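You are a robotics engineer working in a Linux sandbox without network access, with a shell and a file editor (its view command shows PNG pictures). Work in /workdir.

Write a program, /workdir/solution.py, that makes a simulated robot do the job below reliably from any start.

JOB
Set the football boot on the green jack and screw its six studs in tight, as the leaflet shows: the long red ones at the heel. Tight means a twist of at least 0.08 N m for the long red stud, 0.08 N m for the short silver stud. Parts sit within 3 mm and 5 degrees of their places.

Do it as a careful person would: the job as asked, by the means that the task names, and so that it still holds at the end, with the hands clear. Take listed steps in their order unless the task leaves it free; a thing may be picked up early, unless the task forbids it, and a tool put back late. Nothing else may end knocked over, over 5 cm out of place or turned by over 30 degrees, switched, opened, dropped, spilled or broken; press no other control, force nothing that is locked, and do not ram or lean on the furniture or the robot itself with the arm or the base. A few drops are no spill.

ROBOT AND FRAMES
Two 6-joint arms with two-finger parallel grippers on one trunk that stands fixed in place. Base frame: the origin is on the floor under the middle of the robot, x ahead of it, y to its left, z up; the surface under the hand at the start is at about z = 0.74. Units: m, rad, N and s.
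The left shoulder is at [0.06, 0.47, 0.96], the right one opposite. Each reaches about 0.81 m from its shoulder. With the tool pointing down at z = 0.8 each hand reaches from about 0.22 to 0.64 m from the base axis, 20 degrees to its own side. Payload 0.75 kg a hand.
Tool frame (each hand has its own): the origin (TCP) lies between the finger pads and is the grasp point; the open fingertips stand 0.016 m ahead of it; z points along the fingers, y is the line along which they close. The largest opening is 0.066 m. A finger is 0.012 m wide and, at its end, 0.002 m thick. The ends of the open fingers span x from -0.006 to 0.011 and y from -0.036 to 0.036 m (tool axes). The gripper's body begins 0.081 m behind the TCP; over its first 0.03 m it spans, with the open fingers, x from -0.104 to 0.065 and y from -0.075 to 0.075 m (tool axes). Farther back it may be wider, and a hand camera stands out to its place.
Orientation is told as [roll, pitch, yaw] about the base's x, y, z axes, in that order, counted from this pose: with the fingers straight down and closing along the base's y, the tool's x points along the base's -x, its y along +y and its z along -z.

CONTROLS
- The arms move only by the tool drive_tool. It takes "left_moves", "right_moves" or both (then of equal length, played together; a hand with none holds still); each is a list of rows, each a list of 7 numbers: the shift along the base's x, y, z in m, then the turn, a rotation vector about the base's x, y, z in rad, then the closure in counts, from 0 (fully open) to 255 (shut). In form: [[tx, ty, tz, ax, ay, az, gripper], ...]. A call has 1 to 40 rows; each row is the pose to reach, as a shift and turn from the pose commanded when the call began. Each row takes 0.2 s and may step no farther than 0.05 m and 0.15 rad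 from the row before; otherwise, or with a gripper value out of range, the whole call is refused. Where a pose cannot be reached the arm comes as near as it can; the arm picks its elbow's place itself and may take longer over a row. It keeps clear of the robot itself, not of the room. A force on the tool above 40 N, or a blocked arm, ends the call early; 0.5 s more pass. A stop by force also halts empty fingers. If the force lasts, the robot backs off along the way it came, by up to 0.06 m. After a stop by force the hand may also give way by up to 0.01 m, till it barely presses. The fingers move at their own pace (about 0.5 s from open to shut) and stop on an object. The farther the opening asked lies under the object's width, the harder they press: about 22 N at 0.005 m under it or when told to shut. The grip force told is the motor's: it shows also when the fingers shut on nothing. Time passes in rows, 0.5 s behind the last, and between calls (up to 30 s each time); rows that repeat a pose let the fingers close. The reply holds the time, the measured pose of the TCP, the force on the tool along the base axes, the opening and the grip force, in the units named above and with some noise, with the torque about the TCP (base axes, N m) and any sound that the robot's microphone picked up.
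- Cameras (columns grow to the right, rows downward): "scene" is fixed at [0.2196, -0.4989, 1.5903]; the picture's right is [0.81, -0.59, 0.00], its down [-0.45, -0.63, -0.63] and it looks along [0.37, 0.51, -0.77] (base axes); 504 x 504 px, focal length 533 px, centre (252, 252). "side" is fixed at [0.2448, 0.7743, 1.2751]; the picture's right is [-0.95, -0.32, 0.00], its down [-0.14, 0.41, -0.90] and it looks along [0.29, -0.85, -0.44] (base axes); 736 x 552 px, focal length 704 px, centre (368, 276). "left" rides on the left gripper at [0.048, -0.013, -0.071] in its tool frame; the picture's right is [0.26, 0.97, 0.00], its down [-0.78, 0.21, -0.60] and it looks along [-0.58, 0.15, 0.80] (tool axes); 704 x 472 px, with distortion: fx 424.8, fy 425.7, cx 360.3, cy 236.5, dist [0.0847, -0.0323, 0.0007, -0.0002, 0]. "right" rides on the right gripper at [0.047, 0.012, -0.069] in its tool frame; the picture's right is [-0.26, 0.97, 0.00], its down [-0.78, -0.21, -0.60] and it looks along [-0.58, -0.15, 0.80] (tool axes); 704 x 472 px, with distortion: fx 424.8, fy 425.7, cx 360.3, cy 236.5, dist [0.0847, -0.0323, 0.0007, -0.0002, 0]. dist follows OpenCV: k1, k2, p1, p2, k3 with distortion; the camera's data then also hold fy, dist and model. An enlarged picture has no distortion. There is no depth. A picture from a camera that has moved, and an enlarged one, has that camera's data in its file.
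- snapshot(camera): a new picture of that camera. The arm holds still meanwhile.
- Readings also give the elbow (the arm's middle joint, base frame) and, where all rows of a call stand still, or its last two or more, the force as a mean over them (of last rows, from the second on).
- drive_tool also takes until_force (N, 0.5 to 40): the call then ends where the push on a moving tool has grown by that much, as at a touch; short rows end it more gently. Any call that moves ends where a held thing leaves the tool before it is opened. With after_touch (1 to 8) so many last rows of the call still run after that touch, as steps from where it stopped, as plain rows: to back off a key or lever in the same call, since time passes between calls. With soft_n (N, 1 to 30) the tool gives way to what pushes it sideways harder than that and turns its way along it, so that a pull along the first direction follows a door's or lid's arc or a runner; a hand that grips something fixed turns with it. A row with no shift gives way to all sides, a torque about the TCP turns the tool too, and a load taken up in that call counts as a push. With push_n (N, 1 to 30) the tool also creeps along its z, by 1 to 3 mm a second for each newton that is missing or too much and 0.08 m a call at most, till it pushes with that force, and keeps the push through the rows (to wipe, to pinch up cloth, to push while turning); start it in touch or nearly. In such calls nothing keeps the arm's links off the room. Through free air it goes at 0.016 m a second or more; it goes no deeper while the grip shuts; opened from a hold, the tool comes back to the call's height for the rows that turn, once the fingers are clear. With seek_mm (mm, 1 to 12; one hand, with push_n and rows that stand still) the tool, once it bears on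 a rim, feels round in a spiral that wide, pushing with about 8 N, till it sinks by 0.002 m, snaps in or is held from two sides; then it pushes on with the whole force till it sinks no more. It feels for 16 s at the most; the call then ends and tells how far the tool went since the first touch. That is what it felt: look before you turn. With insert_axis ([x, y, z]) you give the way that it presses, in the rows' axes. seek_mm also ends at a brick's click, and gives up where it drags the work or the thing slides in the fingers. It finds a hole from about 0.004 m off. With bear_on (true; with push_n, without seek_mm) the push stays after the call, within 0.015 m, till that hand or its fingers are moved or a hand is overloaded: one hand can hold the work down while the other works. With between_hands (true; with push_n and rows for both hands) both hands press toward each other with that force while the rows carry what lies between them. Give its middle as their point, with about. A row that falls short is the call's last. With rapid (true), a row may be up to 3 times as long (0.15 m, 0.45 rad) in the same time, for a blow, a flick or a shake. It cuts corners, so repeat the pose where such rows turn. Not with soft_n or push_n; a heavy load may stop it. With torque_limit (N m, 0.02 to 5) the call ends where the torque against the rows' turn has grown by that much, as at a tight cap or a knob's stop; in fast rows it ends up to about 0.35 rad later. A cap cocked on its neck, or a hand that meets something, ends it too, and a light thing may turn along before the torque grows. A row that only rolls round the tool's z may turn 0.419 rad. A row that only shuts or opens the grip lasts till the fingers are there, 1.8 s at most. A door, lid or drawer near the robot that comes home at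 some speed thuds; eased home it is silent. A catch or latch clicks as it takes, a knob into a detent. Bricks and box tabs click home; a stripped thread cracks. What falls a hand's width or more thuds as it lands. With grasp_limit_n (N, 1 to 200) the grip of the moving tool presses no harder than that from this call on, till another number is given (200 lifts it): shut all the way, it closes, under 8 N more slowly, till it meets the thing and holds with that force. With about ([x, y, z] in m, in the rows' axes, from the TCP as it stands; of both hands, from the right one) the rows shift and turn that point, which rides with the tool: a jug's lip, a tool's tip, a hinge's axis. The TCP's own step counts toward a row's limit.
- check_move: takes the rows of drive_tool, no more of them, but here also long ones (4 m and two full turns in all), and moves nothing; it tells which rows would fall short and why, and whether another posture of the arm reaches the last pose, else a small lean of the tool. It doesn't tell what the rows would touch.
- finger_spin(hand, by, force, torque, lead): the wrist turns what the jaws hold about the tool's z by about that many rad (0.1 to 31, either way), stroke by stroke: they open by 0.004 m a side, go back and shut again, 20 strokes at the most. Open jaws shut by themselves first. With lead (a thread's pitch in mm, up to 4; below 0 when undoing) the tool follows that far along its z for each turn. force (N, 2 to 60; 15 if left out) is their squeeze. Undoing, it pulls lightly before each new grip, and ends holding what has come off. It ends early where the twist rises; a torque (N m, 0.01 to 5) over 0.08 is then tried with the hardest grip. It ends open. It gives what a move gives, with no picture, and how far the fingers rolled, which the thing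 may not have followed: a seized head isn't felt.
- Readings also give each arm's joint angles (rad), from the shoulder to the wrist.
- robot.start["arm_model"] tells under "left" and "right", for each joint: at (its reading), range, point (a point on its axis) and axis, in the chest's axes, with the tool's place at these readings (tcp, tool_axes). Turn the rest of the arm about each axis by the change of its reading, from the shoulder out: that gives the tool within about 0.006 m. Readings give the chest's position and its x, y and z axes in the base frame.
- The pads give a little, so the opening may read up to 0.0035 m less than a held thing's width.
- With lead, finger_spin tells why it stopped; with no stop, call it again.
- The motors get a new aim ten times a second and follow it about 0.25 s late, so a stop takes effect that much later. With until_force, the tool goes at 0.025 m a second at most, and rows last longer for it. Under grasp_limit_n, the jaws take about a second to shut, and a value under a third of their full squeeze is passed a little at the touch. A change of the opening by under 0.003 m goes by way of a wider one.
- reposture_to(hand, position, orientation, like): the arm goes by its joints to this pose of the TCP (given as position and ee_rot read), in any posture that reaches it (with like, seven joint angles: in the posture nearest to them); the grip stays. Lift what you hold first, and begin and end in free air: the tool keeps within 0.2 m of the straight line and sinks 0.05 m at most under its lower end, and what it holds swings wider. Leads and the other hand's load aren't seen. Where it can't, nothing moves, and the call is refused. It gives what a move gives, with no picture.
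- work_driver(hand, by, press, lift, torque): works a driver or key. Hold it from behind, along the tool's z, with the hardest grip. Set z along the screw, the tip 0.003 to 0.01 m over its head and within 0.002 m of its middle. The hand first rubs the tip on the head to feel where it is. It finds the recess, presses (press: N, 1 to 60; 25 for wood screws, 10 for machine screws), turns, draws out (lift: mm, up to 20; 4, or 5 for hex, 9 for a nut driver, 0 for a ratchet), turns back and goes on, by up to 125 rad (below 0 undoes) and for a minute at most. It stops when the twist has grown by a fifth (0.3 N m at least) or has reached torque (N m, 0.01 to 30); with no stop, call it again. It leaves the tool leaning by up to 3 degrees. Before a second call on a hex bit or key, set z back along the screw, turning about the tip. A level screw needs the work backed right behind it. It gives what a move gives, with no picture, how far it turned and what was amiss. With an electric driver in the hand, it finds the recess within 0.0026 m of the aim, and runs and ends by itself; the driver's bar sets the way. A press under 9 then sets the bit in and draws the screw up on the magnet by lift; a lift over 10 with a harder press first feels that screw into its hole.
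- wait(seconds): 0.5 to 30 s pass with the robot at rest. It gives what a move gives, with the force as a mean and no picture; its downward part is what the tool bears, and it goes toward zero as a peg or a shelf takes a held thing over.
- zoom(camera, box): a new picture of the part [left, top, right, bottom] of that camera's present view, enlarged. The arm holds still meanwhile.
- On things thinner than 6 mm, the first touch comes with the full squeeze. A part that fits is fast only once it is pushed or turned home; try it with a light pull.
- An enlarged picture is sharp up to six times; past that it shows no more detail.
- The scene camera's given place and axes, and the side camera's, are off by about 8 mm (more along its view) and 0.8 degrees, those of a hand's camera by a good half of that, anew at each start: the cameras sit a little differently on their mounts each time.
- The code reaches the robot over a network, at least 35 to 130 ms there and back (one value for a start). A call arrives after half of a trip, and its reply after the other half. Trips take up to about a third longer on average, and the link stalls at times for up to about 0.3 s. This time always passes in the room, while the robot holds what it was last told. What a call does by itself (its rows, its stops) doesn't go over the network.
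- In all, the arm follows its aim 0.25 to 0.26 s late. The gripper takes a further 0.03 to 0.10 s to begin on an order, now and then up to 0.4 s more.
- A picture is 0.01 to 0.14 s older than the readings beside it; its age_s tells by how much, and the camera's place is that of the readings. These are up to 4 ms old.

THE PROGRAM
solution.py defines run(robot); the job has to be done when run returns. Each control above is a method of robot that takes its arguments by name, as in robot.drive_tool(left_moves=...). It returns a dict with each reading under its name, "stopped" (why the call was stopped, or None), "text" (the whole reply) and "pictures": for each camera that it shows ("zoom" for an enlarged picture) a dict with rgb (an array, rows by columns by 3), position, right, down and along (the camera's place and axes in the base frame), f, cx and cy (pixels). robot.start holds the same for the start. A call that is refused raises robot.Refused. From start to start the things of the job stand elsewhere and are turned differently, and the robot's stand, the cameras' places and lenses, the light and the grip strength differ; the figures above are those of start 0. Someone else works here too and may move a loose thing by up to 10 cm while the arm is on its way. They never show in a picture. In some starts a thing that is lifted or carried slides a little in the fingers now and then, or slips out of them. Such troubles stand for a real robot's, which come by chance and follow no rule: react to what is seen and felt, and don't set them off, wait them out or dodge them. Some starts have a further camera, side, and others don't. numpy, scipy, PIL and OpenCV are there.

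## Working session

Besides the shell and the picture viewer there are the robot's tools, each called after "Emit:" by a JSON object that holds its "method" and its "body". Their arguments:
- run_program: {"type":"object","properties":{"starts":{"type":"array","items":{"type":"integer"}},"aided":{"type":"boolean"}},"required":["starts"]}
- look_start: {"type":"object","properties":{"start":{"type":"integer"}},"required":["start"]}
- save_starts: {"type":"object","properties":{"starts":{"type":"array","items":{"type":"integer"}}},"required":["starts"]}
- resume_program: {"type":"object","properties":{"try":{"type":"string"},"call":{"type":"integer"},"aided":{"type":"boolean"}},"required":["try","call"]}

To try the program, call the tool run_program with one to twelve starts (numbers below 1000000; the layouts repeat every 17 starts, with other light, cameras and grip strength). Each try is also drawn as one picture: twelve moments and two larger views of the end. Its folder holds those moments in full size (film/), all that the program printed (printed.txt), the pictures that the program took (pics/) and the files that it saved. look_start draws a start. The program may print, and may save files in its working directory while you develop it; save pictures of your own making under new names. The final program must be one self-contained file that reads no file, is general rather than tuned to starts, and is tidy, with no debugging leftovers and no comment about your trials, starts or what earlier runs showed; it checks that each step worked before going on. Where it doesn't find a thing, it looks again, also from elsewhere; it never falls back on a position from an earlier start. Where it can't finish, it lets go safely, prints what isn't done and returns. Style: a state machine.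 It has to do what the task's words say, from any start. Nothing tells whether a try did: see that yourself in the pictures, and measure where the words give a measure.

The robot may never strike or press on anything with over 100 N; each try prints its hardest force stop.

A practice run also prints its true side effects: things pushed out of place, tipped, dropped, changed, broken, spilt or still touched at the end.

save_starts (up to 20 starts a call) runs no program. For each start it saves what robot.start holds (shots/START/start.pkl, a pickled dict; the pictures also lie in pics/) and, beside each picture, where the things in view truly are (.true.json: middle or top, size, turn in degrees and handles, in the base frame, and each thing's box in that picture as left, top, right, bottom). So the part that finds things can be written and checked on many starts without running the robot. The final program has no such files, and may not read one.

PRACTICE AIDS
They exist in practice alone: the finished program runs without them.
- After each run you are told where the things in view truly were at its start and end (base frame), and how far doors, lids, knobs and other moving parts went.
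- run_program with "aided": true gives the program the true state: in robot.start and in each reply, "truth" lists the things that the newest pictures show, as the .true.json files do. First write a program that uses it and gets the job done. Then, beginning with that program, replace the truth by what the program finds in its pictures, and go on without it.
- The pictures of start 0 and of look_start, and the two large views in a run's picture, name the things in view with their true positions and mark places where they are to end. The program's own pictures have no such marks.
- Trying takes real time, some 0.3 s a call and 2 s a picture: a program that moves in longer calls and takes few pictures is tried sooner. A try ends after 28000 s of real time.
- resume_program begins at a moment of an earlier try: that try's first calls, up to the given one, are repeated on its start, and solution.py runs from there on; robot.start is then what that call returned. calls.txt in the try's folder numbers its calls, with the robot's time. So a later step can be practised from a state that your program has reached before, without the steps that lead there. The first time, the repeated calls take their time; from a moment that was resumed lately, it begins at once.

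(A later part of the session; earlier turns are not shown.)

```bash
cd /workdir && cat src/d_look.py
```

```text
# ---------------------------------------------------------------- looking

class Bench:
    """What is known of the boot, the jack and the stud block, and the ways to look at them."""

    HAND = np.array([[x, y, z] for x, z in ((-0.104, -0.081), (0.075, -0.06), (0, 0.017), (0, -0.2))
                     for y in (-0.06, 0.06)])

    def __init__(self, arms):
        self.arms = arms
        self.survey = Survey(arms)
        self.parts = {}
        self.stock = dict.fromkeys(range(len(SEATS)))
        self.random = np.random.default_rng(0)

    def where(self, name):
        return self.survey.where(self.parts[name])

    def put(self, name, guess, **spread):
        self.parts[name] = self.survey.add_part(guess, **spread)

    def viewpoint(self, arm, points, heading, lean, distance, floor):
        """A pose of the tool, about as wished and over the floor, whose camera sees the points."""
        count, middle, mount = 6000, points.mean(0), arm.mount()
        off = self.random.normal(size=(count, 4))
        angles = [heading, -lean, 0] + off[:, :3] * [25 * DEG, 12 * DEG, 12 * DEG]
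        axes = Rotation.from_euler('ZYZ', angles).as_matrix() @ leaning(0, 0)
        clear = arm.lens.clear_of_fingers(mount, arm.opening, 22)
        aimed = arm.lens.size * self.random.uniform((0.3, 0.2), (0.7, 0.7), (count, 2))
        sight = carry(mount, unit(arm.lens.rays(aimed)) * distance * np.exp(0.25 * off[:, 3:]))
        places = middle - np.einsum('nij,nj->ni', axes, sight)
        in_tool = np.einsum('nji,nkj->nki', axes, points - places[:, None])
        hidden = 1 - sample(clear, arm.lens.pixels(carry(inverse(mount), in_tool)), 0).mean(1)
        hand = places[:, None] + np.einsum('nij,kj->nki', axes, self.HAND)
        stretch = np.linalg.norm(places - HAND_LENGTH * axes[:, :, 2] - arm.shoulder, axis=1)
        other = carry(self.other(arm).tool(), self.HAND)
        room = np.linalg.norm(hand[:, :, None] - other, axis=-1).min((1, 2))
        free = ((hand[..., 2].min(1) > floor) & (hand[..., 0].min(1) > 0.16) & (hand[..., 0].max(1) < 0.64)
                & (room > 0.09) & (stretch > 0.27) & (stretch < EASY_REACH - 0.008))
        cost = 40 * hidden + (off ** 2).sum(1)
        for k in sorted(np.flatnonzero(free), key=cost.__getitem__)[:60]:
            if arm.solve(pose(places[k], axes[k])) is not None:
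                return pose(places[k], axes[k])
        raise Setback(f'the {arm.side} hand finds no place to look from')

    def watchpoint(self, arm, place, heading):
        """A pose of the tool whose camera looks flatly at a place on the sole, about along the heading."""
        options = []
        for aside, distance, lean in product((0, -8, 8, -16, 16, -24, 24), (0.18, 0.21, 0.24), (48, 53)):
            axes = leaning(heading + aside * DEG, lean * DEG)
            eye = place - distance * turn((heading + aside * DEG) * Z) @ turn(16 * DEG * Y) @ X
            goal = tool_at(eye, axes, arm.mount()[:3, 3])
            joints = arm.solve(goal)
            if joints is not None and joints[4] > 0.25 and arm.stretch(goal) < EASY_REACH:
                options.append((abs(aside) + 200 * distance + lean, goal))
        if not options:
            raise Setback(f'the {arm.side} hand finds no place to watch from')
        return min(options, key=lambda option: option[0])[1]

    def other(self, arm):
        return self.arms[1 - self.arms.index(arm)]

    def look(self, arm, points, aside=0.0, lean=0.0, distance=0.25, floor=TABLE + 0.19):
        heading = arm.bearing(points.mean(0)) + aside
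        arm.swing(self.viewpoint(arm, points, heading, lean, distance, floor))
        return arm.snapshot()

    def see_fingers(self, views):
        """Finds how the camera sits on its hand from the outline of the fingers."""
        view = views[-1]
        bright = np.max([each.rgb.max(2) for each in views], axis=0)
        outline = finger_outline(view.gap)
        expected, spread = self.survey.expect(view, None)
        frame = slide_onto(bright < 0.42 * np.median(bright[20:70, 200:500]), view.lens, expected, outline, 45)
        for reach in (22, 12, 6, 3):
            marks = edge_marks(-bright, np.ones_like(view.clear), view.lens, frame, outline, reach, 8, 0.5)
            frame = marks.fit(view.lens, frame, expected, spread)
        fitting = np.sum(np.abs(marks.misfit(view.lens, frame)) < 2)
        note('fingers', view.arm.side, fitting, to_vector(inverse(expected) @ frame) * 1000)  # dbg
        if fitting >= 36:
            self.survey.add_sighting(view, None, frame, marks)
        return fitting >= 36

    def spot(self, name, views):
        """The rough pose of a part from the view that shows most of it; None if none shows it."""
        if name == 'block':
            return self.spot_block(views)
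        colour, height, area = {'boot': (View.cyan, SOLE_ON_BOARD, SOLE_AREA),
                                'jack': (View.dark_green, TABLE + PLATE[2], 4 * PLATE[0] * PLATE[1])}[name]
        seen, guess = max((largest_patch(view, colour(view) & view.clear, height) for view in views),
                          key=lambda patch: patch[0])
        note('spot', name, seen / area, None if guess is None else to_vector(guess))  # dbg
        if seen < 0.2 * area:
            return None
        if guess[1, 1] > 0:
            guess = guess @ pose(axes=turn(np.pi * Z))
        return guess @ pose(-PLATE[2] * Z * (name == 'jack'))

    def match_studs(self, view, block):
        """The block's pose, in the plane of the given one, that fits its studs, and each seat's spot and colour."""
        plane, seats = block @ pose(STUD_MIDDLE), list(self.stock)
        spots, colours = stud_spots(view, plane)
        shift, pairs = match_pattern(SEATS[seats], view.on_plane(spots, plane)[0], 7 * MM)
        return block @ shift, {seats[seat]: (spots[k], colours[k]) for seat, k in pairs
                               if self.stock[seats[seat]] in (None, colours[k])}

    def spot_block(self, views):
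        before = self.where('block') if 'block' in self.parts else pose(BLOCK_TOP * Z)
        block, studs = max((self.match_studs(view, before) for view in views), key=lambda match: len(match[1]))
        note('spot block', len(studs), to_vector(block))  # dbg
        return block if len(studs) >= min(len(self.stock), 4) else None

    def socket_marks(self, view, sole, tolerance):
        """The sockets in a view of a sole that lies in the plane of the given pose, and its pose there."""
        spots = socket_spots(view, sole)
        shift, pairs = match_pattern(SOCKETS, view.on_plane(spots, sole)[0], tolerance)
        sockets, found = np.reshape(pairs, (-1, 2)).astype(int).T
        return Marks.spots(SOCKETS[sockets], spots[found], 0.15), sole @ shift

    def sight(self, view, name, frame, marks, **spread):
        """Adds a sighting of a part, which counts as moved if it is not where it was."""
        surprise = self.survey.surprise(view, self.parts[name], frame, marks)
        note('sight', name, view.arm.side, len(marks.points), 'surprise %.1f' % surprise, 'misfit %.2f' % np.std(marks.misfit(view.lens, frame)), to_vector(inverse(self.survey.expect(view, self.parts[name])[0]) @ frame) * 1000)  # dbg
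        if surprise > 9:
            before, now = self.where(name), view.camera() @ frame
            swivel = heading_of(now[:3, 1]) - heading_of(before[:3, 1])
            self.put(name, pose([*now[:2, 3], before[2, 3]], turn(swivel * Z) @ before[:3, :3]), **spread)
            if self.survey.surprise(view, self.parts[name], frame, marks) > 9:
                return False
        self.survey.add_sighting(view, self.parts[name], frame, marks)
        return True

    def see_boot(self, view, least=4):
        marks, sole = self.socket_marks(view, self.where('boot'), 14 * MM)
        if len(marks.points) < 2 * least:
            note('boot not seen', len(marks.points) // 2)  # dbg
            return False
        spread = self.survey.expect(view, self.parts['boot'])[1] + MOVED
        frame = inverse(view.camera()) @ sole
        frame = marks.fit(view.lens, frame, frame, spread)
        return np.abs(marks.misfit(view.lens, frame)).max() < 6 and self.sight(view, 'boot', frame, marks)

    def see_held_boot(self, view, guess):
        """The pose of the boot, which hangs in a hand near the guessed pose; None if it does not."""
        spread = np.diag([0.02, 0.02, 0.02, 0.2, 0.1, 0.1]) ** 2
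        for tolerance in (16 * MM, 4 * MM):
            marks, sole = self.socket_marks(view, guess, tolerance)
            if len(marks.points) < 8:
                return None
            frame = inverse(view.camera()) @ sole
            frame = marks.fit(view.lens, frame, frame, spread)
            guess = view.camera() @ frame
        note('held boot', len(marks.points) // 2, 'misfit %.2f' % np.abs(marks.misfit(view.lens, frame)).max())  # dbg
        return guess if np.sort(np.abs(marks.misfit(view.lens, frame)))[7] < 4 else None

    def see_block(self, view):
        """Finds the block by the studs that it should still hold; tells whether they show."""
        block, studs = self.match_studs(view, self.where('block'))
        if len(studs) < min(len(self.stock), 3 if all(self.stock.values()) else 6):
            note('block not seen', list(studs))  # dbg
            return False
        frame = inverse(view.camera()) @ block
        points = SEATS[list(studs)] + STUD_MIDDLE
        pixels = view.lens.pixels(carry(frame, points)) + [
            spot - hull_centre(view.lens.pixels(carry(frame, SEATS[seat] + coloured_part(colour))))
            for seat, (spot, colour) in studs.items()]
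        marks = Marks.spots(points, pixels, 0.4 * MM * view.lens.focal[0] / carry(frame, points)[:, 2].mean())
        frame = marks.fit(view.lens, frame, frame, self.survey.expect(view, self.parts['block'])[1] + MOVED)
        if np.abs(marks.misfit(view.lens, frame)).max() > 6 or not self.sight(view, 'block', frame, marks, height=0.002):
            note('block does not fit', marks.misfit(view.lens, frame))  # dbg
            return False
        self.stock.update({seat: colour for seat, (_, colour) in studs.items()})
        return True

    def see_detail(self, close_up, name, detail, edges_of):
        """Adds a sighting of a stud or a socket, at the given pose on its part, if it shows about there."""
        view, frame = close_up.view, self.where(name) @ detail
        score, shift = close_up.lay(edges_of, frame, 7 * MM)
        scale = np.linalg.norm(close_up.slope(frame[:3, 3])[0])
        marks = Marks.spots(detail[None, :3, 3], close_up.pixels(frame[None, :3, 3]) + shift, 0.25 * MM * scale)
        expected, spread = self.survey.expect(view, self.parts[name])
        frame = marks.fit(view.lens, expected, expected, spread + np.diag([1, 1, 1, 0, 0, 0]) * 0.01 ** 2)
        surprise = self.survey.surprise(view, self.parts[name], frame, marks)
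        note('detail', name, view.arm.side, 'score %.2f surprise %.1f' % (score, surprise), shift / scale * 1000)  # dbg
        if score < 0.22 or surprise > 9:
            return False
        self.survey.add_sighting(view, self.parts[name], frame, marks)
        return True

    def see_jack(self, view):
        expected, spread = self.survey.expect(view, self.parts['jack'])
        starts, reaches, fits = [expected], (6, 3), []
        if np.trace(spread[:3, :3]) > (2 * MM) ** 2:
            outline, reaches = jack_outline(inverse(expected)[:3, 3]), (25, 18, 12, 8, 5, 3)
            starts = [slide_onto(view.dark_green(), view.lens, expected @ pose(axes=turn(swivel * Z)), outline, 75)
                      for swivel in (0, -0.15, 0.15, -0.3, 0.3) if swivel ** 2 < 4 * spread[5, 5]]
        for frame in starts:
            for reach in reaches:
                marks = edge_marks(view.green - 1.15 * view.red, view.clear, view.lens, frame,
                                   jack_outline(inverse(frame)[:3, 3]), reach, 4, 0.6)
                frame = marks.fit(view.lens, frame, expected, spread)
            fits.append((np.sum(np.abs(marks.misfit(view.lens, frame)) < 2), frame, marks))
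        fitting, frame, marks = max(fits, key=lambda fit: fit[0])
        note('jack', view.arm.side, [int(f[0]) for f in fits], len(marks.points), to_vector(inverse(expected) @ frame) * 1000)  # dbg
        if fitting < 45 or self.survey.surprise(view, self.parts['jack'], frame, marks) > 9:
            draw('jack', view, marks, frame); note('jack not seen')  # dbg
            return False
        self.survey.add_sighting(view, self.parts['jack'], frame, marks)
        return True
```

```bash
cd /workdir && cat src/c_see.py
```

```text
# ---------------------------------------------------------------- pictures

class Lens:
    """Maps between points in a camera's frame and its pixels."""

    def __init__(self, picture):
        self.size = np.array(picture['rgb'].shape[1::-1])
        self.focal = np.array([picture['f'], picture.get('fy', picture['f'])])
        self.centre = np.array([picture['cx'], picture['cy']])
        self.distortion = np.array(picture.get('dist', np.zeros(5)), float)

    def bend(self, flat):
        k1, k2, p1, p2, k3 = self.distortion
        x, y = flat[..., 0], flat[..., 1]
        r = np.minimum(x * x + y * y, 1.5)
        radial = 1 + r * (k1 + r * (k2 + r * k3))
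        return np.stack([x * radial + 2 * p1 * x * y + p2 * (r + 2 * x * x),
                         y * radial + 2 * p2 * x * y + p1 * (r + 2 * y * y)], -1)

    def pixels(self, points):
        flat = points[..., :2] / np.maximum(points[..., 2:], 0.005)
        return self.centre + self.focal * self.bend(np.clip(flat, -5, 5))

    def rays(self, pixels):
        bent = (np.asarray(pixels, float) - self.centre) / self.focal
        flat = bent.copy()
        for _ in range(6):
            flat += bent - self.bend(flat)
        return np.concatenate([flat, np.ones_like(flat[..., :1])], -1)

    def clear_of_fingers(self, mount, gap, margin):
        """Mask of the pixels that the fingers do not hide."""
        hidden = np.zeros(self.size[::-1], np.uint8)
        for side in (1, -1):
            outer = TIP_NEAR + TIP_THICKNESS * Y
            corners = np.array([outer + 0.02 * OUTER_EDGE, outer, TIP_NEAR, TIP_FAR,
                                TIP_FAR + 0.02 * INNER_EDGE, TIP_NEAR + 0.02 * INNER_EDGE * [-0.6, 1, 1]])
            spots = self.pixels(carry(inverse(mount), (corners + gap / 2 * Y) * [1, side, 1]))
            for end, tip in ((0, 1), (4, 3), (5, 2)):
                spots[end] += 1200 * unit(spots[end] - spots[tip])
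            cv2.fillConvexPoly(hidden, cv2.convexHull(spots.astype(np.int32)), 1)
        hidden[[0, -1]] = hidden[:, [0, -1]] = 1
        return cv2.distanceTransform(1 - hidden, cv2.DIST_L2, 3) > margin


def sample(image, pixels, order=1):
    """The image's values at pixel coordinates, which count from the picture's corner."""
    return ndimage.map_coordinates(image, [pixels[..., 1] - 0.5, pixels[..., 0] - 0.5],
                                   order=order, mode='nearest')


class View:
    """A picture, and the pose of the camera that took it."""

    def __init__(self, picture, arm=None):
        self.lens, self.arm = Lens(picture), arm
        self.rgb = cv2.GaussianBlur(picture['rgb'].astype(np.float32), (0, 0), 0.8)
        self.red, self.green, self.blue = np.moveaxis(self.rgb, -1, 0)
        axes = np.array([picture['right'], picture['down'], picture['along']]).T
        self.told = pose(picture['position'], Rotation.from_matrix(axes).as_matrix())
        self.clear = np.ones(self.red.shape, bool)
        if arm:
            self.joints = arm.joints(self.told @ inverse(from_vector(MOUNTS[arm.side])))
            self.gap = float(arm.read('finger_gap'))
            self.clear = self.lens.clear_of_fingers(arm.mount(), self.gap, self.lens.focal[0] / 140)

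    def camera(self):
        return self.arm.tool(self.joints) @ self.arm.mount() if self.arm else self.told

    def pixels(self, points):
        return self.lens.pixels(carry(inverse(self.camera()), points))

    def on_plane(self, pixels, frame):
        """Where pixels lie on the frame's xy plane, and the area that each covers there."""
        camera = inverse(frame) @ self.camera()
        rays = self.lens.rays(pixels) @ camera[:3, :3].T
        drop = np.maximum(-rays[..., 2], 0.02)
        depth = camera[2, 3] / drop
        return camera[:3, 3] + depth[..., None] * rays, depth ** 2 / drop / self.lens.focal.prod()

    def shows(self, pixels):
        return sample(self.clear, pixels, 0)

    def cyan(self):
        return (self.blue - self.red > 0.25 * self.blue + 5) & (self.green - self.red > 25) \
            & (self.blue > 0.92 * self.green)

    def dark_green(self):
        return (self.green > 1.15 * self.red + 3) & (self.green > 1.03 * self.blue)

    def scarlet(self):
        return (self.red > 2.3 * self.green + 10) & (self.red > 2.0 * self.blue)

    def warmth(self):
        return np.log((self.red + 4) / (self.blue + 4))


def blobs(mask, least=1):
    """The connected parts of a mask, each as the pixels of its points."""
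    labels, _ = ndimage.label(mask)
    parts = []
    for label, box in enumerate(ndimage.find_objects(labels), 1):
        rows, columns = np.nonzero(labels[box] == label)
        if len(rows) >= least:
            parts.append(np.c_[columns + box[1].start, rows + box[0].start] + 0.5)
    return parts


def largest_patch(view, mask, height):
    """Area, and level pose along its length, of the largest patch of a mask within the arms' range."""
    best = 0.0, None
    for part in blobs(ndimage.binary_opening(mask, iterations=2), 60):
        points, areas = view.on_plane(part, pose(height * Z))
        middle = np.average(points, axis=0, weights=areas)
        spread, axes = np.linalg.eigh(np.cov(points[:, :2].T, aweights=areas))
        if 0.25 < middle[0] < 0.75 and abs(middle[1]) < 0.6 and spread[1] < 0.1 ** 2 and areas.sum() > best[0]:
            best = areas.sum(), pose(middle + height * Z, turn((heading_of(axes[:, 1]) - np.pi / 2) * Z))
    return best


def match_pattern(model, seen, tolerance):
    """Lays a flat pattern over seen points; gives the shift and turn and the pairs of indices."""
    model, seen = model[:, 0] + 1j * model[:, 1], seen[:, 0] + 1j * seen[:, 1]
    guesses = [(1, 0)] + [(1, s - m) for m in model for s in seen]
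    for a, b in zip(*np.triu_indices(len(model), 1)):
        span = model[b] - model[a]
        alike = np.abs(np.abs(seen[:, None] - seen) - abs(span)) < 2 * tolerance
        for c, d in zip(*np.nonzero(alike)):
            spin = np.exp(1j * np.angle((seen[d] - seen[c]) / span))
            guesses.append((spin, (seen[c] + seen[d] - spin * (model[a] + model[b])) / 2))
    best = -np.inf, np.eye(4), []
    for spin, shift in guesses if len(seen) else []:
        laid = spin * model + shift
        distance = np.abs(laid[:, None] - seen)
        near = distance.min(1) < tolerance
        moved = min(np.abs(laid - model).mean() / 0.06, 1)
        score = np.sum(1 - 0.3 * distance.min(1)[near] / tolerance) - 0.6 * moved
        if score > best[0]:
            best = (score, pose([shift.real, shift.imag, 0], turn(np.angle(spin) * Z)),
                    [(k, distance[k].argmin()) for k in np.flatnonzero(near)])
    return best[1:]


class Marks:
    """Points of a part, each seen on a line in the picture: through a pixel, across a normal."""

    def __init__(self, points, pixels, normals, noise):
        self.points, self.pixels, self.weights = points, pixels, normals / noise

    @classmethod
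    def spots(cls, points, pixels, noise):
        return cls(np.repeat(points, 2, 0), np.repeat(pixels, 2, 0),
                   np.tile(np.eye(2), (len(points), 1)), noise)

    def misfit(self, lens, frame):
        return ((lens.pixels(carry(frame, self.points)) - self.pixels) * self.weights).sum(1)

    def linearised(self, lens, frame, slack):
        """Misfit and its slope by the part's pose, with stray marks weighted down."""
        misfit = self.misfit(lens, frame)
        slope = np.array([self.misfit(lens, frame @ from_vector(1e-6 * e)) - misfit for e in np.eye(6)]).T / 1e-6
        weight = 1 / np.sqrt(1 + (misfit / slack) ** 2)
        return misfit * weight, slope * weight[:, None]

    def fit(self, lens, frame, expected, spread, slack=2.0):
        """The part's pose in the camera that fits the marks and, loosely, the expected pose."""
        firmness = np.linalg.inv(spread)
        for loosened in (30, 10, 3, 1, 1, 1):
            misfit, slope = self.linearised(lens, frame, slack * loosened)
            pull = firmness @ to_vector(inverse(expected) @ frame)
            frame = frame @ from_vector(-np.linalg.solve(slope.T @ slope + firmness, slope.T @ misfit + pull))
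        return frame


def edge_normals(lens, frame, outline):
    """Pixels of an outline (points, tangents, outward directions) and its outward normals there."""
    points, tangents, outwards = outline
    pixels = lens.pixels(carry(frame, points))
    along = unit(lens.pixels(carry(frame, points + 1e-4 * tangents)) - pixels)
    normals = along[:, ::-1] * [1, -1]
    outward = lens.pixels(carry(frame, points + 1e-4 * outwards)) - pixels
    return pixels, normals * np.sign((outward * normals).sum(1))[:, None]


def edge_marks(image, clear, lens, frame, outline, reach, contrast, noise):
    """Finds where the image falls most steeply across an outline, within so many pixels."""
    pixels, normals = edge_normals(lens, frame, outline)
    steps = np.arange(-reach, reach + 0.1, 0.2)
    profiles = sample(image, pixels[:, None] + steps[:, None] * normals[:, None])
    fall = -5 * ndimage.gaussian_filter1d(profiles, 4, axis=1, order=1, mode='nearest')
    found = pixels + steps[fall.argmax(1), None] * normals
    good = (fall.max(1) > contrast) & sample(clear, found, 0)
    return Marks(outline[0][good], found[good], normals[good], noise)


def slide_onto(mask, lens, frame, outline, reach):
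    """Shifts a part across the view to where its outline best rims the mask."""
    pixels, normals = edge_normals(lens, frame, outline)
    steps = np.arange(-reach, reach + 1, 3.0)
    shifts = np.stack(np.meshgrid(steps, steps), -1).reshape(-1, 1, 2)
    soft = cv2.GaussianBlur(mask.astype(np.float32), (0, 0), 3)
    score = (sample(soft, pixels + shifts - 5 * normals) - sample(soft, pixels + shifts + 5 * normals)).sum(1)
    depth = carry(frame, outline[0])[:, 2].mean()
    return pose([*(shifts[score.argmax(), 0] / lens.focal * depth), 0]) @ frame


def finger_outline(gap):
    rows = []
    for side in ([1, 1, 1], [1, -1, 1]):
        for start, along, outward, lengths in (
                (TIP_NEAR + TIP_THICKNESS * Y, OUTER_EDGE, Y, np.linspace(2, 22, 10)),
                (TIP_NEAR, -X, Z, np.linspace(2.5, 7.5, 4)),
                (TIP_FAR, INNER_EDGE, -Y, np.linspace(2, 22, 10))):
            rows += [np.array([start + s * MM * along + gap / 2 * Y, along, outward]) * side for s in lengths]
    return np.moveaxis(rows, 1, 0)


def jack_outline(eye):
    """Where the jack's green ends, seen from the eye: at the plate's rim, the washers and the pin."""
    rows, radius = [], PLATE_ROUNDING
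    for outward, count in ((X, 14), (-X, 14), (Y, 7), (-Y, 7)):
        along = np.cross(Z, outward)
        core = outward * (PLATE - radius)
        core = core + Z * (radius if (eye - core) @ outward > radius else PLATE[2] - radius)
        normal = unit(np.cross(along, eye - core))
        normal *= np.sign(normal @ outward)
        half = np.abs(along) @ PLATE - 8 * MM
        rows += [(core + radius * normal + s * along, along, normal) for s in np.linspace(-half, half, count)]
    for bolt in BOLTS:
        for angle in np.arange(12) * 30 * DEG:
            spoke = turn(angle * Z)[:, 0]
            facing = spoke @ unit(eye - bolt)
            if facing > -0.35:
                rows.append((bolt + WASHER * spoke + MM * Z * (facing < 0), np.cross(Z, spoke), -spoke))
    across = unit(np.cross(Z, eye - PIN_TOP))
    if unit(eye - PIN_TOP)[2] < 0.93:
        rows += [(PIN_TOP + side * PIN_RADIUS * across - depth * MM * Z, Z, -side * across)
                 for side in (1, -1) for depth in (4, 7, 10, 13)]
    up = unit(np.cross(eye - PIN_TOP, across))
    crown = PIN_TOP + np.cross(Z, across) * (PIN_RADIUS - 2 * MM) + 2 * MM * (up - Z)
    rows += [(crown + s * MM * across, across, -up) for s in (-0.5, 0, 0.5)]
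    return np.moveaxis(rows, 1, 0)


def ring(radius, height, count=24, phase=0.0):
    angles = phase + 2 * np.pi * np.arange(count) / count
    return np.c_[radius * np.cos(angles), radius * np.sin(angles), np.full(count, height)]


def hexagon(height):
    return ring(FLATS / np.sqrt(3), height, 6, 30 * DEG)


def hull_centre(pixels):
    moments = cv2.moments(cv2.convexHull(pixels.astype(np.float32)))
    return np.array([moments['m10'], moments['m01']]) / max(moments['m00'], 1e-9)


def socket_spots(view, sole):
    """Middles of the brass-ringed holes in the cyan sole, which lies near the given pose."""
    blue, blueness = cv2.GaussianBlur(view.blue, (0, 0), 1), view.blue - view.red
    near_cyan = ndimage.maximum_filter(np.where(view.cyan(), blue, 0), 41)
    pits = np.argwhere((blue == ndimage.minimum_filter(blue, 7)) & (blue < 0.75 * near_cyan) & view.clear)
    steps = np.linspace(-1, 1, 41) * SOCKET_BOSS
    disc = np.array([[x, y, 0] for x in steps for y in steps if np.hypot(x, y) <= SOCKET_BOSS])
    frame, places = inverse(view.camera()) @ sole, []
    for place in view.on_plane(pits[:, ::-1] + 0.5, sole)[0]:
        for share in (0.3, 0.6, 0.8, 0.9, 0.9):
            rim = view.lens.pixels(carry(frame, place + ring(SOCKET_BOSS, 0)))
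            level = np.percentile(sample(blueness, rim), 70)
            if level < 30 or np.mean(sample(blueness, rim) > 0.4 * level) < share:
                break
            patch = sample(blueness, view.lens.pixels(carry(frame, place + disc)))
            weight = np.clip((0.8 - patch / level) / 0.6, 0, 1) + 1e-6
            place = place + np.average(disc, axis=0, weights=weight)
        else:
            size = weight.mean() * (SOCKET_BOSS / SOCKET_RING) ** 2
            if 0.55 < size < 2.05 and view.shows(rim).all() and all(np.linalg.norm(place - p) > 0.01 for p in places):
                places.append(place)
    return view.lens.pixels(carry(frame, np.reshape(places, (-1, 3))))


def stud_spots(view, plane):
    """Middles and colours of the stud-sized red and silver patches on wood just under a plane."""
    height = (inverse(plane) @ view.camera())[2, 3]
    window = int(28 * MM * view.lens.focal[0] / max(height, 0.1)) | 1
    warmth = np.where(view.clear & ~view.scarlet(), view.warmth(), 0)
    wood = ndimage.grey_closing(ndimage.grey_opening(warmth, window // 5 | 1), window)
    spots, colours = [], []
    for colour, mask in (('red', view.scarlet()), ('silver', (warmth < wood - 0.22) & ~view.scarlet())):
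        for part in blobs(ndimage.binary_fill_holes(ndimage.binary_closing(mask, iterations=2)), 20):
            hull = cv2.convexHull(part.astype(np.float32))
            spot = hull_centre(part)
            place = carry(plane, view.on_plane(spot, plane)[0])
            depth = carry(inverse(view.camera()), place)[2]
            width, length = np.sort(cv2.minAreaRect(hull)[1]) * depth / view.lens.focal[0]
            alone = all(np.linalg.norm(spot - other) > window / 4 for other in spots)
            if 9 * MM < width and 13 * MM < length < 30 * MM and view.shows(part).all() and alone \
                    and np.median(sample(wood, part)) > 0.3:
                spots.append(spot)
                colours.append(colour)
    return np.reshape(spots, (-1, 2)), colours


def coloured_part(colour):
    """Corners of the part of a stud that shows its colour; silver flats mirror what is round them."""
    top = STUD_HEIGHT[colour]
    flats = [hexagon(0)] if colour == 'red' else []
    return np.vstack([hexagon(HEX_HEIGHT), ring(5.2 * MM, top - 1.5 * MM), ring(3.5 * MM, top), *flats])


class CloseUp:
    """The edges in an enlarged picture, on which the edges of parts can be laid."""

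    def __init__(self, view):
        self.view, self.camera = view, view.camera()
        self.offset = np.zeros(2)
        shade = np.sqrt(cv2.GaussianBlur(view.rgb, (0, 0), 1.0) + 8)
        slope = (cv2.Sobel(shade, cv2.CV_32F, 1, 0) + 1j * cv2.Sobel(shade, cv2.CV_32F, 0, 1)) / 8
        power = (np.abs(slope) ** 2).sum(2)
        # Each pixel's edge as a complex number: twice its angle, and a size that levels off at 1.
        field = -(slope ** 2).sum(2) / (ndimage.maximum_filter(power, 5) + 6 * np.median(power) + 0.002)
        self.field = ndimage.gaussian_filter(field, 1.5)

    def pixels(self, points):
        return self.view.lens.pixels(carry(inverse(self.camera), points)) + self.offset

    def slope(self, point):
        """Pixels per metre that the point moves along each axis."""
        return (self.pixels(point + MM * np.eye(3)) - self.pixels(point)).T / MM

    def lay(self, edges_of, frame, reach):
        """How well a part's edges fit near the given pose, and the shift in pixels that this takes."""
        ends = self.pixels(carry(frame, edges_of(carry(inverse(frame), self.camera[:3, 3]))))
        along = (ends[:, 1] - ends[:, 0]) @ [1, 1j]
        margin = int(reach * np.linalg.norm(self.slope(frame[:3, 3])[0]))
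        padded = np.pad(self.field, margin)
        score = np.zeros((2 * margin + 1,) * 2)
        for (column, row), way in zip(ends.mean(1).astype(int), along.conj() ** 2 / np.abs(along)):
            if 0 <= row < self.field.shape[0] and 0 <= column < self.field.shape[1]:
                score += (way * padded[row:row + len(score), column:column + len(score)]).real
        best = np.unravel_index(score.argmax(), score.shape)
        return score.max() / np.abs(along).sum(), np.array(best[::-1]) - margin


def arc(points, keep=True):
    """The edges of a closed line that are to be kept."""
    return np.stack([points, np.roll(points, -1, 0)], 1)[keep & np.ones(len(points), bool)]


def stretch_of(start, end, count=10):
    return arc(np.linspace(start, end, count + 1))[:-1]


def near_arc(radius, eye, reach):
    return arc(ring(radius, 0, 48), ring(1, 0, 48) @ unit(eye * [1, 1, 0]) > -reach)


def boss_edges(eye):
    """The edges of the boss round a socket that show from the eye under a stud that is down."""
    across = BOSS_RADIUS * unit(np.cross(Z, eye))
    return np.vstack([near_arc(BOSS_RADIUS, eye, 0.1), *(stretch_of(0 * Z, -4 * MM * Z) + [[[across]], [[-across]]])])


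def socket_edges(eye):
    """The edges of a socket that show from the eye under a stud that is not yet screwed in."""
    return np.vstack([near_arc(SOCKET_BORE, eye, 0.3), near_arc(SOCKET_RING, eye, 0.3), boss_edges(eye)[::2]])


def stud_edges(eye):
    """The edges of a stud's hexagon, and of its shank, that face the eye."""
    corners, toward, edges = hexagon(0), unit(eye * [1, 1, 0]), []
    facing = (corners + np.roll(corners, -1, 0)) @ toward > 0.15 * FLATS
    for k, corner in enumerate(corners):
        if facing[k]:
            edges += [stretch_of(corner, corners[(k + 1) % 6]) + height * Z for height in (0, HEX_HEIGHT)]
        if facing[k] or facing[k - 1]:
            edges.append(stretch_of(corner, corner + HEX_HEIGHT * Z))
    hidden = FLATS / 2 * eye[2] / (eye @ toward)
    if hidden < 0.7 * SHANK_LENGTH:
        edges += [stretch_of(-hidden * Z, -0.8 * SHANK_LENGTH * Z) + side * SHANK_RADIUS * np.cross(Z, toward)
                  for side in (1, -1)]
    return np.vstack(edges)


# The search for a held stud: about which axis, by how many degrees, and how many mm far.
HELD_STUD_TURNS = ((X, range(-12, 13, 4), 5), (Y, range(-4, 5, 2), 1.5), (Z, range(-6, 7, 3), 1.5), (X, range(-2, 3), 1))


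def stud_at_socket(close_ups, socket, stud, edges_of=socket_edges, turns=HELD_STUD_TURNS):
    """A stud's pose, measured from the socket that shows beside it; None if either does not show."""
    for close_up in close_ups:
        score, close_up.offset = close_up.lay(edges_of, socket, 9 * MM)
        note('socket %.2f' % score, close_up.offset / np.linalg.norm(close_up.slope(socket[:3, 3])[0]) * 1000)  # dbg
        if score < 0.2:
            return None
    for axis, angles, reach in turns:
        poses = [stud @ pose(axes=turn(angle * DEG * axis)) for angle in angles]
        fits = [[close_up.lay(stud_edges, frame, reach * MM) for close_up in close_ups] for frame in poses]
        best = np.argmax([sum(score for score, _ in fit) - 0.001 * abs(angle) for fit, angle in zip(fits, angles)])
        scores, shifts = zip(*fits[best])
        slopes = [close_up.slope(stud[:3, 3]) for close_up in close_ups] + [100 * np.eye(3)[:2]]
        shifts = [*shifts, 100 * (socket - stud)[:2, 3]]
        stud = pose(np.linalg.lstsq(np.vstack(slopes), np.hstack(shifts), rcond=None)[0]) @ poses[best]
    note('stud', np.array(scores), np.hstack(shifts))  # dbg
    return stud if min(scores) > 0.17 else None


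def stud_in_socket(close_up, socket, height):
    """The pose of a stud that stands about so high in a socket, turned any way; None if none shows."""
    turns = (Z, range(-30, 30, 6), 4), (Z, (-3, 0, 3), 1)
    stud = stud_at_socket([close_up], socket, socket @ pose(height * Z), boss_edges, turns)
    return stud if stud is not None and np.linalg.norm((stud - socket)[:2, 3]) < MM else None


def rolled(boot, roll):
    """The boot's pose when it has rolled, within the jack's play, about the line from the pin to the fork."""
    return boot @ about(LAST_HOLE, roll * ROLL_AXIS)


def boot_roll(close_up, boot, heights):
    """How far the boot, with studs standing so high in some sockets, has rolled; None if it does not show."""
    def sole_edges(eye):
        bare, stud = arc(ring(SOCKET_RING, 0, 24)), near_arc(1.05 * FLATS / 2, eye, 0.3)
        return np.vstack([np.vstack([boss_edges(eye - place), stud + heights[k] * Z if k in heights else bare]) + place
                          for k, place in enumerate(SOCKETS)])

    score, roll = max((close_up.lay(sole_edges, rolled(boot, roll), 2 * MM)[0], roll)
                      for roll in np.linspace(-8, 8, 33) * DEG)
    note('roll %.1f score %.2f' % (roll / DEG, score), (100 * np.array([close_up.lay(sole_edges, rolled(boot, r * DEG), 2 * MM)[0] for r in range(-7, 8)])).astype(int))  # dbg
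    return roll if score > 0.2 else None


# ---------------------------------------------------------------- survey

class Survey:
    """Finds the arms' calibrations and the parts' poses that best fit all sightings so far."""

    JITTER = np.r_[[0.15 * MM] * 3, [0.0006] * 3]

    def __init__(self, arms):
        self.arms = arms
        self.guesses = []
        self.sightings = []
        self.spread = np.concatenate([Arm.SPREAD for _ in arms])
        self.values = np.zeros(len(self.spread))
        self.covariance = np.diag(self.spread ** 2)

    def add_part(self, guess, height=0.006, tilt=0.002):
        """Takes in a part that rests near the guessed pose; gives its number."""
        self.guesses.append(guess)
        self.spread = np.r_[self.spread, 0.03, 0.03, height, tilt, tilt, 0.2]
        self.values = np.r_[self.values, np.zeros(6)]
        self.adjust(1)
        return len(self.guesses) - 1

    def columns(self, part):
        start = 18 * len(self.arms) + 6 * part
        return slice(start, start + 6)

    def where(self, part):
        return self.guesses[part] @ from_vector(self.values[self.columns(part)])

    def relative(self, arm, joints, part):
        """A part's pose in an arm's camera and its slope by all values; no part means the fingers."""
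        frame, points, axes = arm.chain(joints + arm.calibration[:6])
        base = arm.base()
        camera = base @ frame @ arm.mount()
        body = base @ frame if part is None else self.where(part)

        def turns(points, axes):
            return -np.vstack([(np.cross(axes, body[:3, 3] - points) @ body[:3, :3]).T, (axes @ body[:3, :3]).T])

        def shifts(axes):
            return -np.vstack([(axes @ body[:3, :3]).T, np.zeros((3, 3))])

        slope = np.zeros((6, len(self.values)))
        own = slope[:, 18 * self.arms.index(arm):]
        own[:, 12:18] = np.hstack([shifts(camera[:3, :3].T), turns(camera[:3, 3], camera[:3, :3].T)])
        if part is not None:
            own[:, :12] = np.hstack([turns(carry(base, points), axes @ base[:3, :3].T),
                                     shifts(np.eye(3)), turns(arm.shoulder, np.eye(3))])
            slope[:, self.columns(part)] = np.eye(6)
        return inverse(camera) @ body, slope

    def jitter(self, frame):
        """Covariance of a part's pose in a camera that comes from the camera's unsteadiness."""
        axes = frame[:3, :3].T
        lever = np.block([[axes, axes @ np.cross(np.eye(3), frame[:3, 3]).T], [np.zeros((3, 3)), axes]])
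        return lever * self.JITTER ** 2 @ lever.T

    def expect(self, view, part):
        """The pose that a part should have in a view, and its covariance."""
        frame, slope = self.relative(view.arm, view.joints, part)
        return frame, slope @ self.covariance @ slope.T + self.jitter(frame)

    def weigh(self, view, frame, marks):
        """Boils marks down to six weighted equations for the part's pose near the given one."""
        misfit, slope = marks.linearised(view.lens, frame, 2.0)
        basis, slope = np.linalg.qr(slope)
        scale = np.linalg.inv(np.linalg.cholesky(np.eye(len(slope)) + slope @ self.jitter(frame) @ slope.T))
        return scale @ basis.T @ misfit, scale @ slope

    def surprise(self, view, part, frame, marks):
        """By how many standard deviations a sighting disagrees with the earlier ones."""
        expected, spread = self.expect(view, part)
        misfit, weight = self.weigh(view, frame, marks)
        misfit = misfit + weight @ to_vector(inverse(frame) @ expected)
        return np.sqrt(misfit @ np.linalg.solve(np.eye(len(misfit)) + weight @ spread @ weight.T, misfit))

    def add_sighting(self, view, part, frame, marks):
        self.sightings.append((view.arm, view.joints, part, frame, *self.weigh(view, frame, marks)))
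        self.adjust(2)

    def adjust(self, rounds):
        for _ in range(rounds):
            firmness, pull = np.diag(self.spread ** -2.0), self.values / self.spread ** 2
            for arm, joints, part, frame, misfit, weight in self.sightings:
                expected, slope = self.relative(arm, joints, part)
                slope = weight @ slope
                firmness += slope.T @ slope
                pull += slope.T @ (misfit + weight @ to_vector(inverse(frame) @ expected))
            self.covariance = np.linalg.inv(firmness)
            self.values = self.values - self.covariance @ pull
            for number, arm in enumerate(self.arms):
                arm.calibration = self.values[18 * number:18 * number + 18]
```

```bash
cd /workdir && ls runs | tail -14; cat dev/n.sh; for r in runs/046_*; do echo "== $r"; grep -n -E "boot in jack|SETBACK" $r/notes.txt | head -24 | sed -E 's/tip in boot.*//' | cut -c1-170; done | head -190
```

```text
044_start5
045_start5
046_start34
046_start37
046_start39
046_start40
046_start43
046_start45
046_start48
046_start49
046_start5
046_start50
046_start53
046_start55
#!/bin/bash
# n.sh [count] [from-pattern] [drop-pattern]: notes of the latest runs
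cd /workdir; for R in $(ls runs | sort | tail -${1:-1}); do echo "### $R"; sed -n "/${2:-.}/,\$p" runs/$R/notes.txt | grep -Ev "${3:-^$}" | sed -E 's/ +/ /g' | cut -c1-200; done
== runs/046_start34
24:45 79s boot in jack [ 11.93  -7.94 214.88  -3.51  40.78  29.96] hole-pin [10.   -8.35 39.01] 
26:47 82s boot in jack [  0.97   1.32 188.74  -4.84   4.79  -4.8 ] hole-pin [ 0.06  0.8  12.94] 
33:52 89s boot in jack [  0.28   0.59 180.28 -12.33  15.65   2.94] hole-pin [-1.16 -0.74  5.11] 
38:56 94s boot in jack [  0.54   0.67 182.25  -2.48  10.11   1.12] hole-pin [-0.46  0.4   6.26] 
41:58 100s boot in jack [  2.97   0.02 165.39   2.69  22.38   6.28] hole-pin [  1.06   0.3  -11.01] 
44:60 106s boot in jack [  2.55   0.81 159.01  -3.7   38.21  22.04] hole-pin [  0.25   0.38 -16.84] 
== runs/046_start37
25:46 77s boot in jack [ 12.23  -9.98 217.94  16.04   8.04  -1.8 ] hole-pin [11.21 -8.24 40.44] 
27:48 80s boot in jack [  0.41  -0.77 192.11  19.77   3.35  -4.76] hole-pin [-0.34  1.38 14.31] 
33:52 85s boot in jack [  0.99  -0.3  183.45  18.53  14.33   6.51] hole-pin [-0.04  1.71  5.76] 
36:54 91s boot in jack [  2.37  -2.84 168.05  40.39  21.28  12.13] hole-pin [  1.01   1.58 -11.37] 
39:56 96s boot in jack [  4.94   1.83 160.11   0.46  75.65  51.14] hole-pin [  0.98   1.78 -15.98] 
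156:254 547s SETBACK the boot has rolled on the jack
365:624 1411s SETBACK the boot has rolled on the jack
== runs/046_start39
24:45 74s boot in jack [ 13.09  -7.93 216.9   13.77  23.43  14.21] hole-pin [11.71 -6.45 39.59] 
26:47 78s boot in jack [  5.78  -0.71 189.81  19.62  50.42  -2.61] hole-pin [ 0.08  1.43 12.17] 
30:49 80s boot in jack [  5.97  -0.55 182.43  11.15  59.69   0.43] hole-pin [-0.46  0.65  5.51] 
33:51 86s boot in jack [  7.7   -1.27 167.76  22.4   70.1    4.87] hole-pin [  0.47   1.15 -10.  ] 
36:53 91s boot in jack [  6.24   0.46 160.63   3.36  76.4   30.97] hole-pin [  0.52   0.74 -15.62] 
263:448 987s SETBACK the boot has rolled on the jack
== runs/046_start40
4:14 20s SETBACK the right camera does not show its fingers
30:59 95s boot in jack [ 10.28  -9.58 218.4   79.74   5.43 -33.55] hole-pin [ 7.07 -0.66 36.01] 
32:61 98s boot in jack [  1.17  -7.13 196.39  84.78  20.59  -0.99] hole-pin [-1.2   2.31 13.64] 
39:66 105s boot in jack [  1.77  -7.72 190.51  87.49  25.17   4.72] hole-pin [-0.67  2.03  7.57] 
42:68 111s boot in jack [ -0.23 -10.21 179.35  41.49  38.48  31.29] hole-pin [-1.95 -5.69 -0.13] 
43:68 111s SETBACK the pin does not enter the last
50:71 113s boot in jack [ -0.5  -10.15 179.38  40.95  38.04  30.5 ] hole-pin [-2.23 -5.68 -0.06] 
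58:77 122s boot in jack [  4.28  -4.56 186.94  50.1   45.49   0.63] hole-pin [-0.67  0.95  6.87] 
61:79 128s boot in jack [  5.02  -5.21 175.31  55.35  55.21  16.85] hole-pin [ 0.27  0.85 -5.14] 
64:81 133s boot in jack [  4.79  -2.71 162.34  30.1   63.85  29.94] hole-pin [  0.23   0.51 -16.14] 
66:83 138s boot in jack [  4.66  -0.81 161.4   14.29  67.54  39.1 ] hole-pin [  0.51   0.66 -15.82] 
385:641 1415s SETBACK the boot has rolled on the jack
== runs/046_start43
25:46 77s boot in jack [ 10.56  -8.4  214.88   3.87  45.75  30.35] hole-pin [ 8.1  -8.02 38.42] 
27:48 80s boot in jack [  5.23   0.35 190.28   7.03  60.86  -2.24] hole-pin [-1.54  1.12 13.71] 
33:52 86s boot in jack [  6.26  -0.54 181.11   8.91  61.12   0.44] hole-pin [-0.33  0.42  4.39] 
36:54 92s boot in jack [  7.21  -0.57 171.32  12.91  76.51  10.3 ] hole-pin [-0.25  0.79 -5.65] 
39:56 97s boot in jack [  5.64   1.15 159.65  -2.98  80.82  36.73] hole-pin [ -0.04   0.72 -16.08] 
151:250 554s SETBACK the stud does not show down on its socket
157:255 568s SETBACK the boot has rolled on the jack
388:646 1521s SETBACK the boot has rolled on the jack
== runs/046_start45
25:46 81s boot in jack [  9.53  -8.45 220.13   3.59  48.55  32.9 ] hole-pin [ 6.98 -8.11 43.69] 
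27:48 85s boot in jack [  4.81   0.83 190.55  10.66  30.54  -5.89] hole-pin [ 1.02  2.   13.54] 
32:51 89s boot in jack [  4.08  -0.67 182.08  13.55  42.08  -1.08] hole-pin [-0.57  0.8   4.88] 
35:53 95s boot in jack [  5.65  -1.11 169.95  17.12  50.05   7.07] hole-pin [ 0.78  0.74 -7.52] 
38:55 100s boot in jack [  4.72   0.41 159.61  -0.06  61.06  26.24] hole-pin [  0.28   0.35 -16.45] 
449:784 1829s SETBACK the stud is not seen in its socket
455:789 1842s SETBACK the boot has rolled on the jack
== runs/046_start48
24:45 75s boot in jack [  9.35  -9.27 217.14  64.59  29.73  -8.21] hole-pin [ 5.42 -2.11 35.92] 
26:47 78s boot in jack [ -1.29  -7.17 195.01  67.78   1.1   -1.13] hole-pin [-1.5   0.34 13.49] 
33:52 85s boot in jack [ -0.73  -5.96 187.89  63.01  16.13   4.66] hole-pin [-2.15  1.    6.74] 
36:54 87s boot in jack [  0.9   -5.78 187.13  61.36  11.07   1.36] hole-pin [-0.21  0.99  6.1 ] 
39:56 93s boot in jack [ -0.38  -6.26 175.61  -7.96  28.04  33.05] hole-pin [-0.66 -7.12  0.07] 
40:56 93s SETBACK the pin does not enter the last
47:59 95s boot in jack [ -0.25  -6.44 175.42  -7.53  26.96  34.33] hole-pin [-0.31 -7.26 -0.16] 
53:63 101s boot in jack [  4.55   1.83 182.41  -4.44  54.26   5.02] hole-pin [-0.88  1.34  6.72] 
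56:65 107s boot in jack [  3.59   1.46 171.65 -58.59  73.85  38.95] hole-pin [-0.88 -4.81  0.62] 
57:65 107s SETBACK the pin does not enter the last
64:68 109s boot in jack [  3.85   0.86 171.58 -60.69  72.02  40.2 ] hole-pin [-0.31 -5.63  0.72] 
70:72 116s boot in jack [  5.85   2.82 182.63 -12.56  61.74   6.07] hole-pin [-0.28  1.45  7.66] 
73:74 122s boot in jack [  4.09   0.44 176.29  -3.74  85.47  15.33] hole-pin [-3.85 -0.02  0.74] 
75:76 128s boot in jack [  4.7    1.88 177.07   3.13 105.91  16.3 ] hole-pin [-5.39  2.14  1.15] 
76:76 128s SETBACK the pin does not enter the last
83:79 130s boot in jack [  4.84   1.96 176.75   3.87 107.1   15.47] hole-pin [-5.45  2.3   0.78] 
89:83 136s boot in jack [  5.09  -3.23 185.95  38.78  51.85   1.  ] hole-pin [-0.51  1.02  6.79] 
92:85 142s boot in jack [  6.69  -4.25 175.01  45.67  62.23   6.13] hole-pin [ 0.34  0.74 -4.63] 
95:87 147s boot in jack [  4.52  -4.49 164.37  53.57  54.31  19.91] hole-pin [  0.12   1.36 -15.96] 
97:89 152s boot in jack [  1.7   -5.61 165.16  64.88  42.84  38.97] hole-pin [  0.03   1.53 -16.11] 
99:91 157s boot in jack [ -1.89  -7.37 166.45  79.5   25.85  64.  ] hole-pin [  0.22   1.53 -15.96] 
101:93 162s boot in jack [ -4.96  -8.98 167.57  93.72  13.38  83.7 ] hole-pin [ -0.02   1.7  -15.88] 
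== runs/046_start49
26:46 81s boot in jack [ 12.43  -8.06 217.36   7.33  54.03  32.6 ] hole-pin [ 9.25 -7.32 40.65] 
28:48 84s boot in jack [  5.02   0.39 191.22   8.21  42.01  -3.01] hole-pin [ 0.22  1.28 14.45] 
33:51 88s boot in jack [  3.69  -0.59 184.89  11.57  45.69   9.43] hole-pin [-0.49  0.64  7.84] 
36:53 94s boot in jack [  5.72  -1.07 170.22  11.48  51.58  15.87] hole-pin [ 1.43  0.14 -6.81] 
39:55 99s boot in jack [  5.06   0.86 159.53  -6.2   70.12  35.61] hole-pin [  0.45   0.11 -15.99] 
152:250 576s SETBACK the boot has rolled on the jack
360:619 1469s SETBACK the boot has rolled on the jack
== runs/046_start5
27:48 83s boot in jack [ 13.27  -8.36 216.31  86.71  41.85  -2.26] hole-pin [ 8.43  1.3  33.5 ] 
29:50 86s boot in jack [  3.35  -8.68 197.61  95.68  65.    -2.09] hole-pin [-4.07  2.01 14.29] 
34:53 89s boot in jack [  6.    -9.24 187.73  86.47  56.59   2.3 ] hole-pin [-0.13  0.38  5.01] 
37:55 96s boot in jack [  7.2  -11.43 174.74 111.25  62.9    0.11] hole-pin [ 0.15  1.06 -9.7 ] 
40:57 100s boot in jack [  9.46  -4.64 163.97  48.96  94.4   10.58] hole-pin [ -0.07   0.69 -15.68] 
42:59 106s boot in jack [  8.76  -2.52 162.    28.2  101.05  28.87] hole-pin [  0.07   0.43 -16.04] 
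44:61 111s boot in jack [  8.07  -0.43 160.62  10.71 107.24  44.36] hole-pin [  0.08   0.56 -16.03] 
286:474 1079s SETBACK the boot has rolled on the jack
== runs/046_start50
24:45 77s boot in jack [ 12.05  -9.67 214.64  69.82  58.88  14.03] hole-pin [ 6.63 -1.98 33.13] 
26:47 80s boot in jack [  0.82  -6.92 194.09  75.23  20.93   1.24] hole-pin [-1.4   1.42 12.04] 
33:52 87s boot in jack [  1.21  -7.94 189.04  67.87  31.43  -3.08] hole-pin [-2.51 -0.42  7.57] 
36:54 88s boot in jack [  2.69  -7.66 188.    70.48  25.08  -3.82] hole-pin [-0.38  0.16  6.32] 
39:56 95s boot in jack [  5.44  -6.94 174.34  73.6   33.32  -0.2 ] hole-pin [ 1.73  1.22 -7.55] 
42:58 100s boot in jack [  5.98  -3.7  162.63  40.26  56.49  10.27] hole-pin [  0.61   0.68 -16.64] 
44:60 105s boot in jack [  5.6   -0.78 160.15  11.59  69.64  23.17] hole-pin [ -0.06   0.41 -16.8 ] 
368:623 1418s SETBACK the boot has rolled on the jack
487:823 1894s SETBACK the stud is no longer where it was
500:834 1926s SETBACK the stud is no longer where it was
== runs/046_start53
26:46 80s boot in jack [ 10.61  -8.87 218.63  30.67  28.21   8.69] hole-pin [ 8.23 -5.53 39.99] 
28:48 84s boot in jack [  1.82  -2.69 193.    36.48  21.68  -3.46] hole-pin [-0.83  1.31 13.9 ] 
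32:50 86s boot in jack [  3.04  -2.65 183.37  32.83  27.84  -1.39] hole-pin [-0.12  0.94  4.57] 
35:52 92s boot in jack [  4.02  -4.86 170.31  48.28  36.98   0.14] hole-pin [-0.03  0.45 -9.66] 
38:54 97s boot in jack [  5.29  -2.32 162.13  28.28  48.01   4.48] hole-pin [  0.41   0.76 -16.23] 
40:56 102s boot in jack [  4.84  -0.68 160.43   9.65  57.89  18.96] hole-pin [  0.12   0.33 -16.42] 
159:257 578s SETBACK the boot has rolled on the jack
376:633 1478s SETBACK the boot has rolled on the jack
== runs/046_start55
25:46 78s boot in jack [ 11.94  -9.32 217.85  22.53  15.65  -6.92] hole-pin [ 9.68 -6.85 39.84] 
27:48 81s boot in jack [  1.66  -1.5  189.95  22.76   1.52  -4.38] hole-pin [ 1.14  0.98 11.91] 
31:50 84s boot in jack [  0.48  -1.47 184.24  28.09  11.15   6.23] hole-pin [-0.23  1.59  5.78] 
34:52 90s boot in jack [  2.07  -4.2  169.06  48.55  15.42   8.42] hole-pin [  1.04   1.13 -10.99] 
37:54 95s boot in jack [  4.07  -0.11 160.23   8.82  40.99  14.94] hole-pin [  0.85   0.82 -16.63] 
157:256 559s SETBACK the boot has rolled on the jack
382:641 1469s SETBACK the boot has rolled on the jack
```

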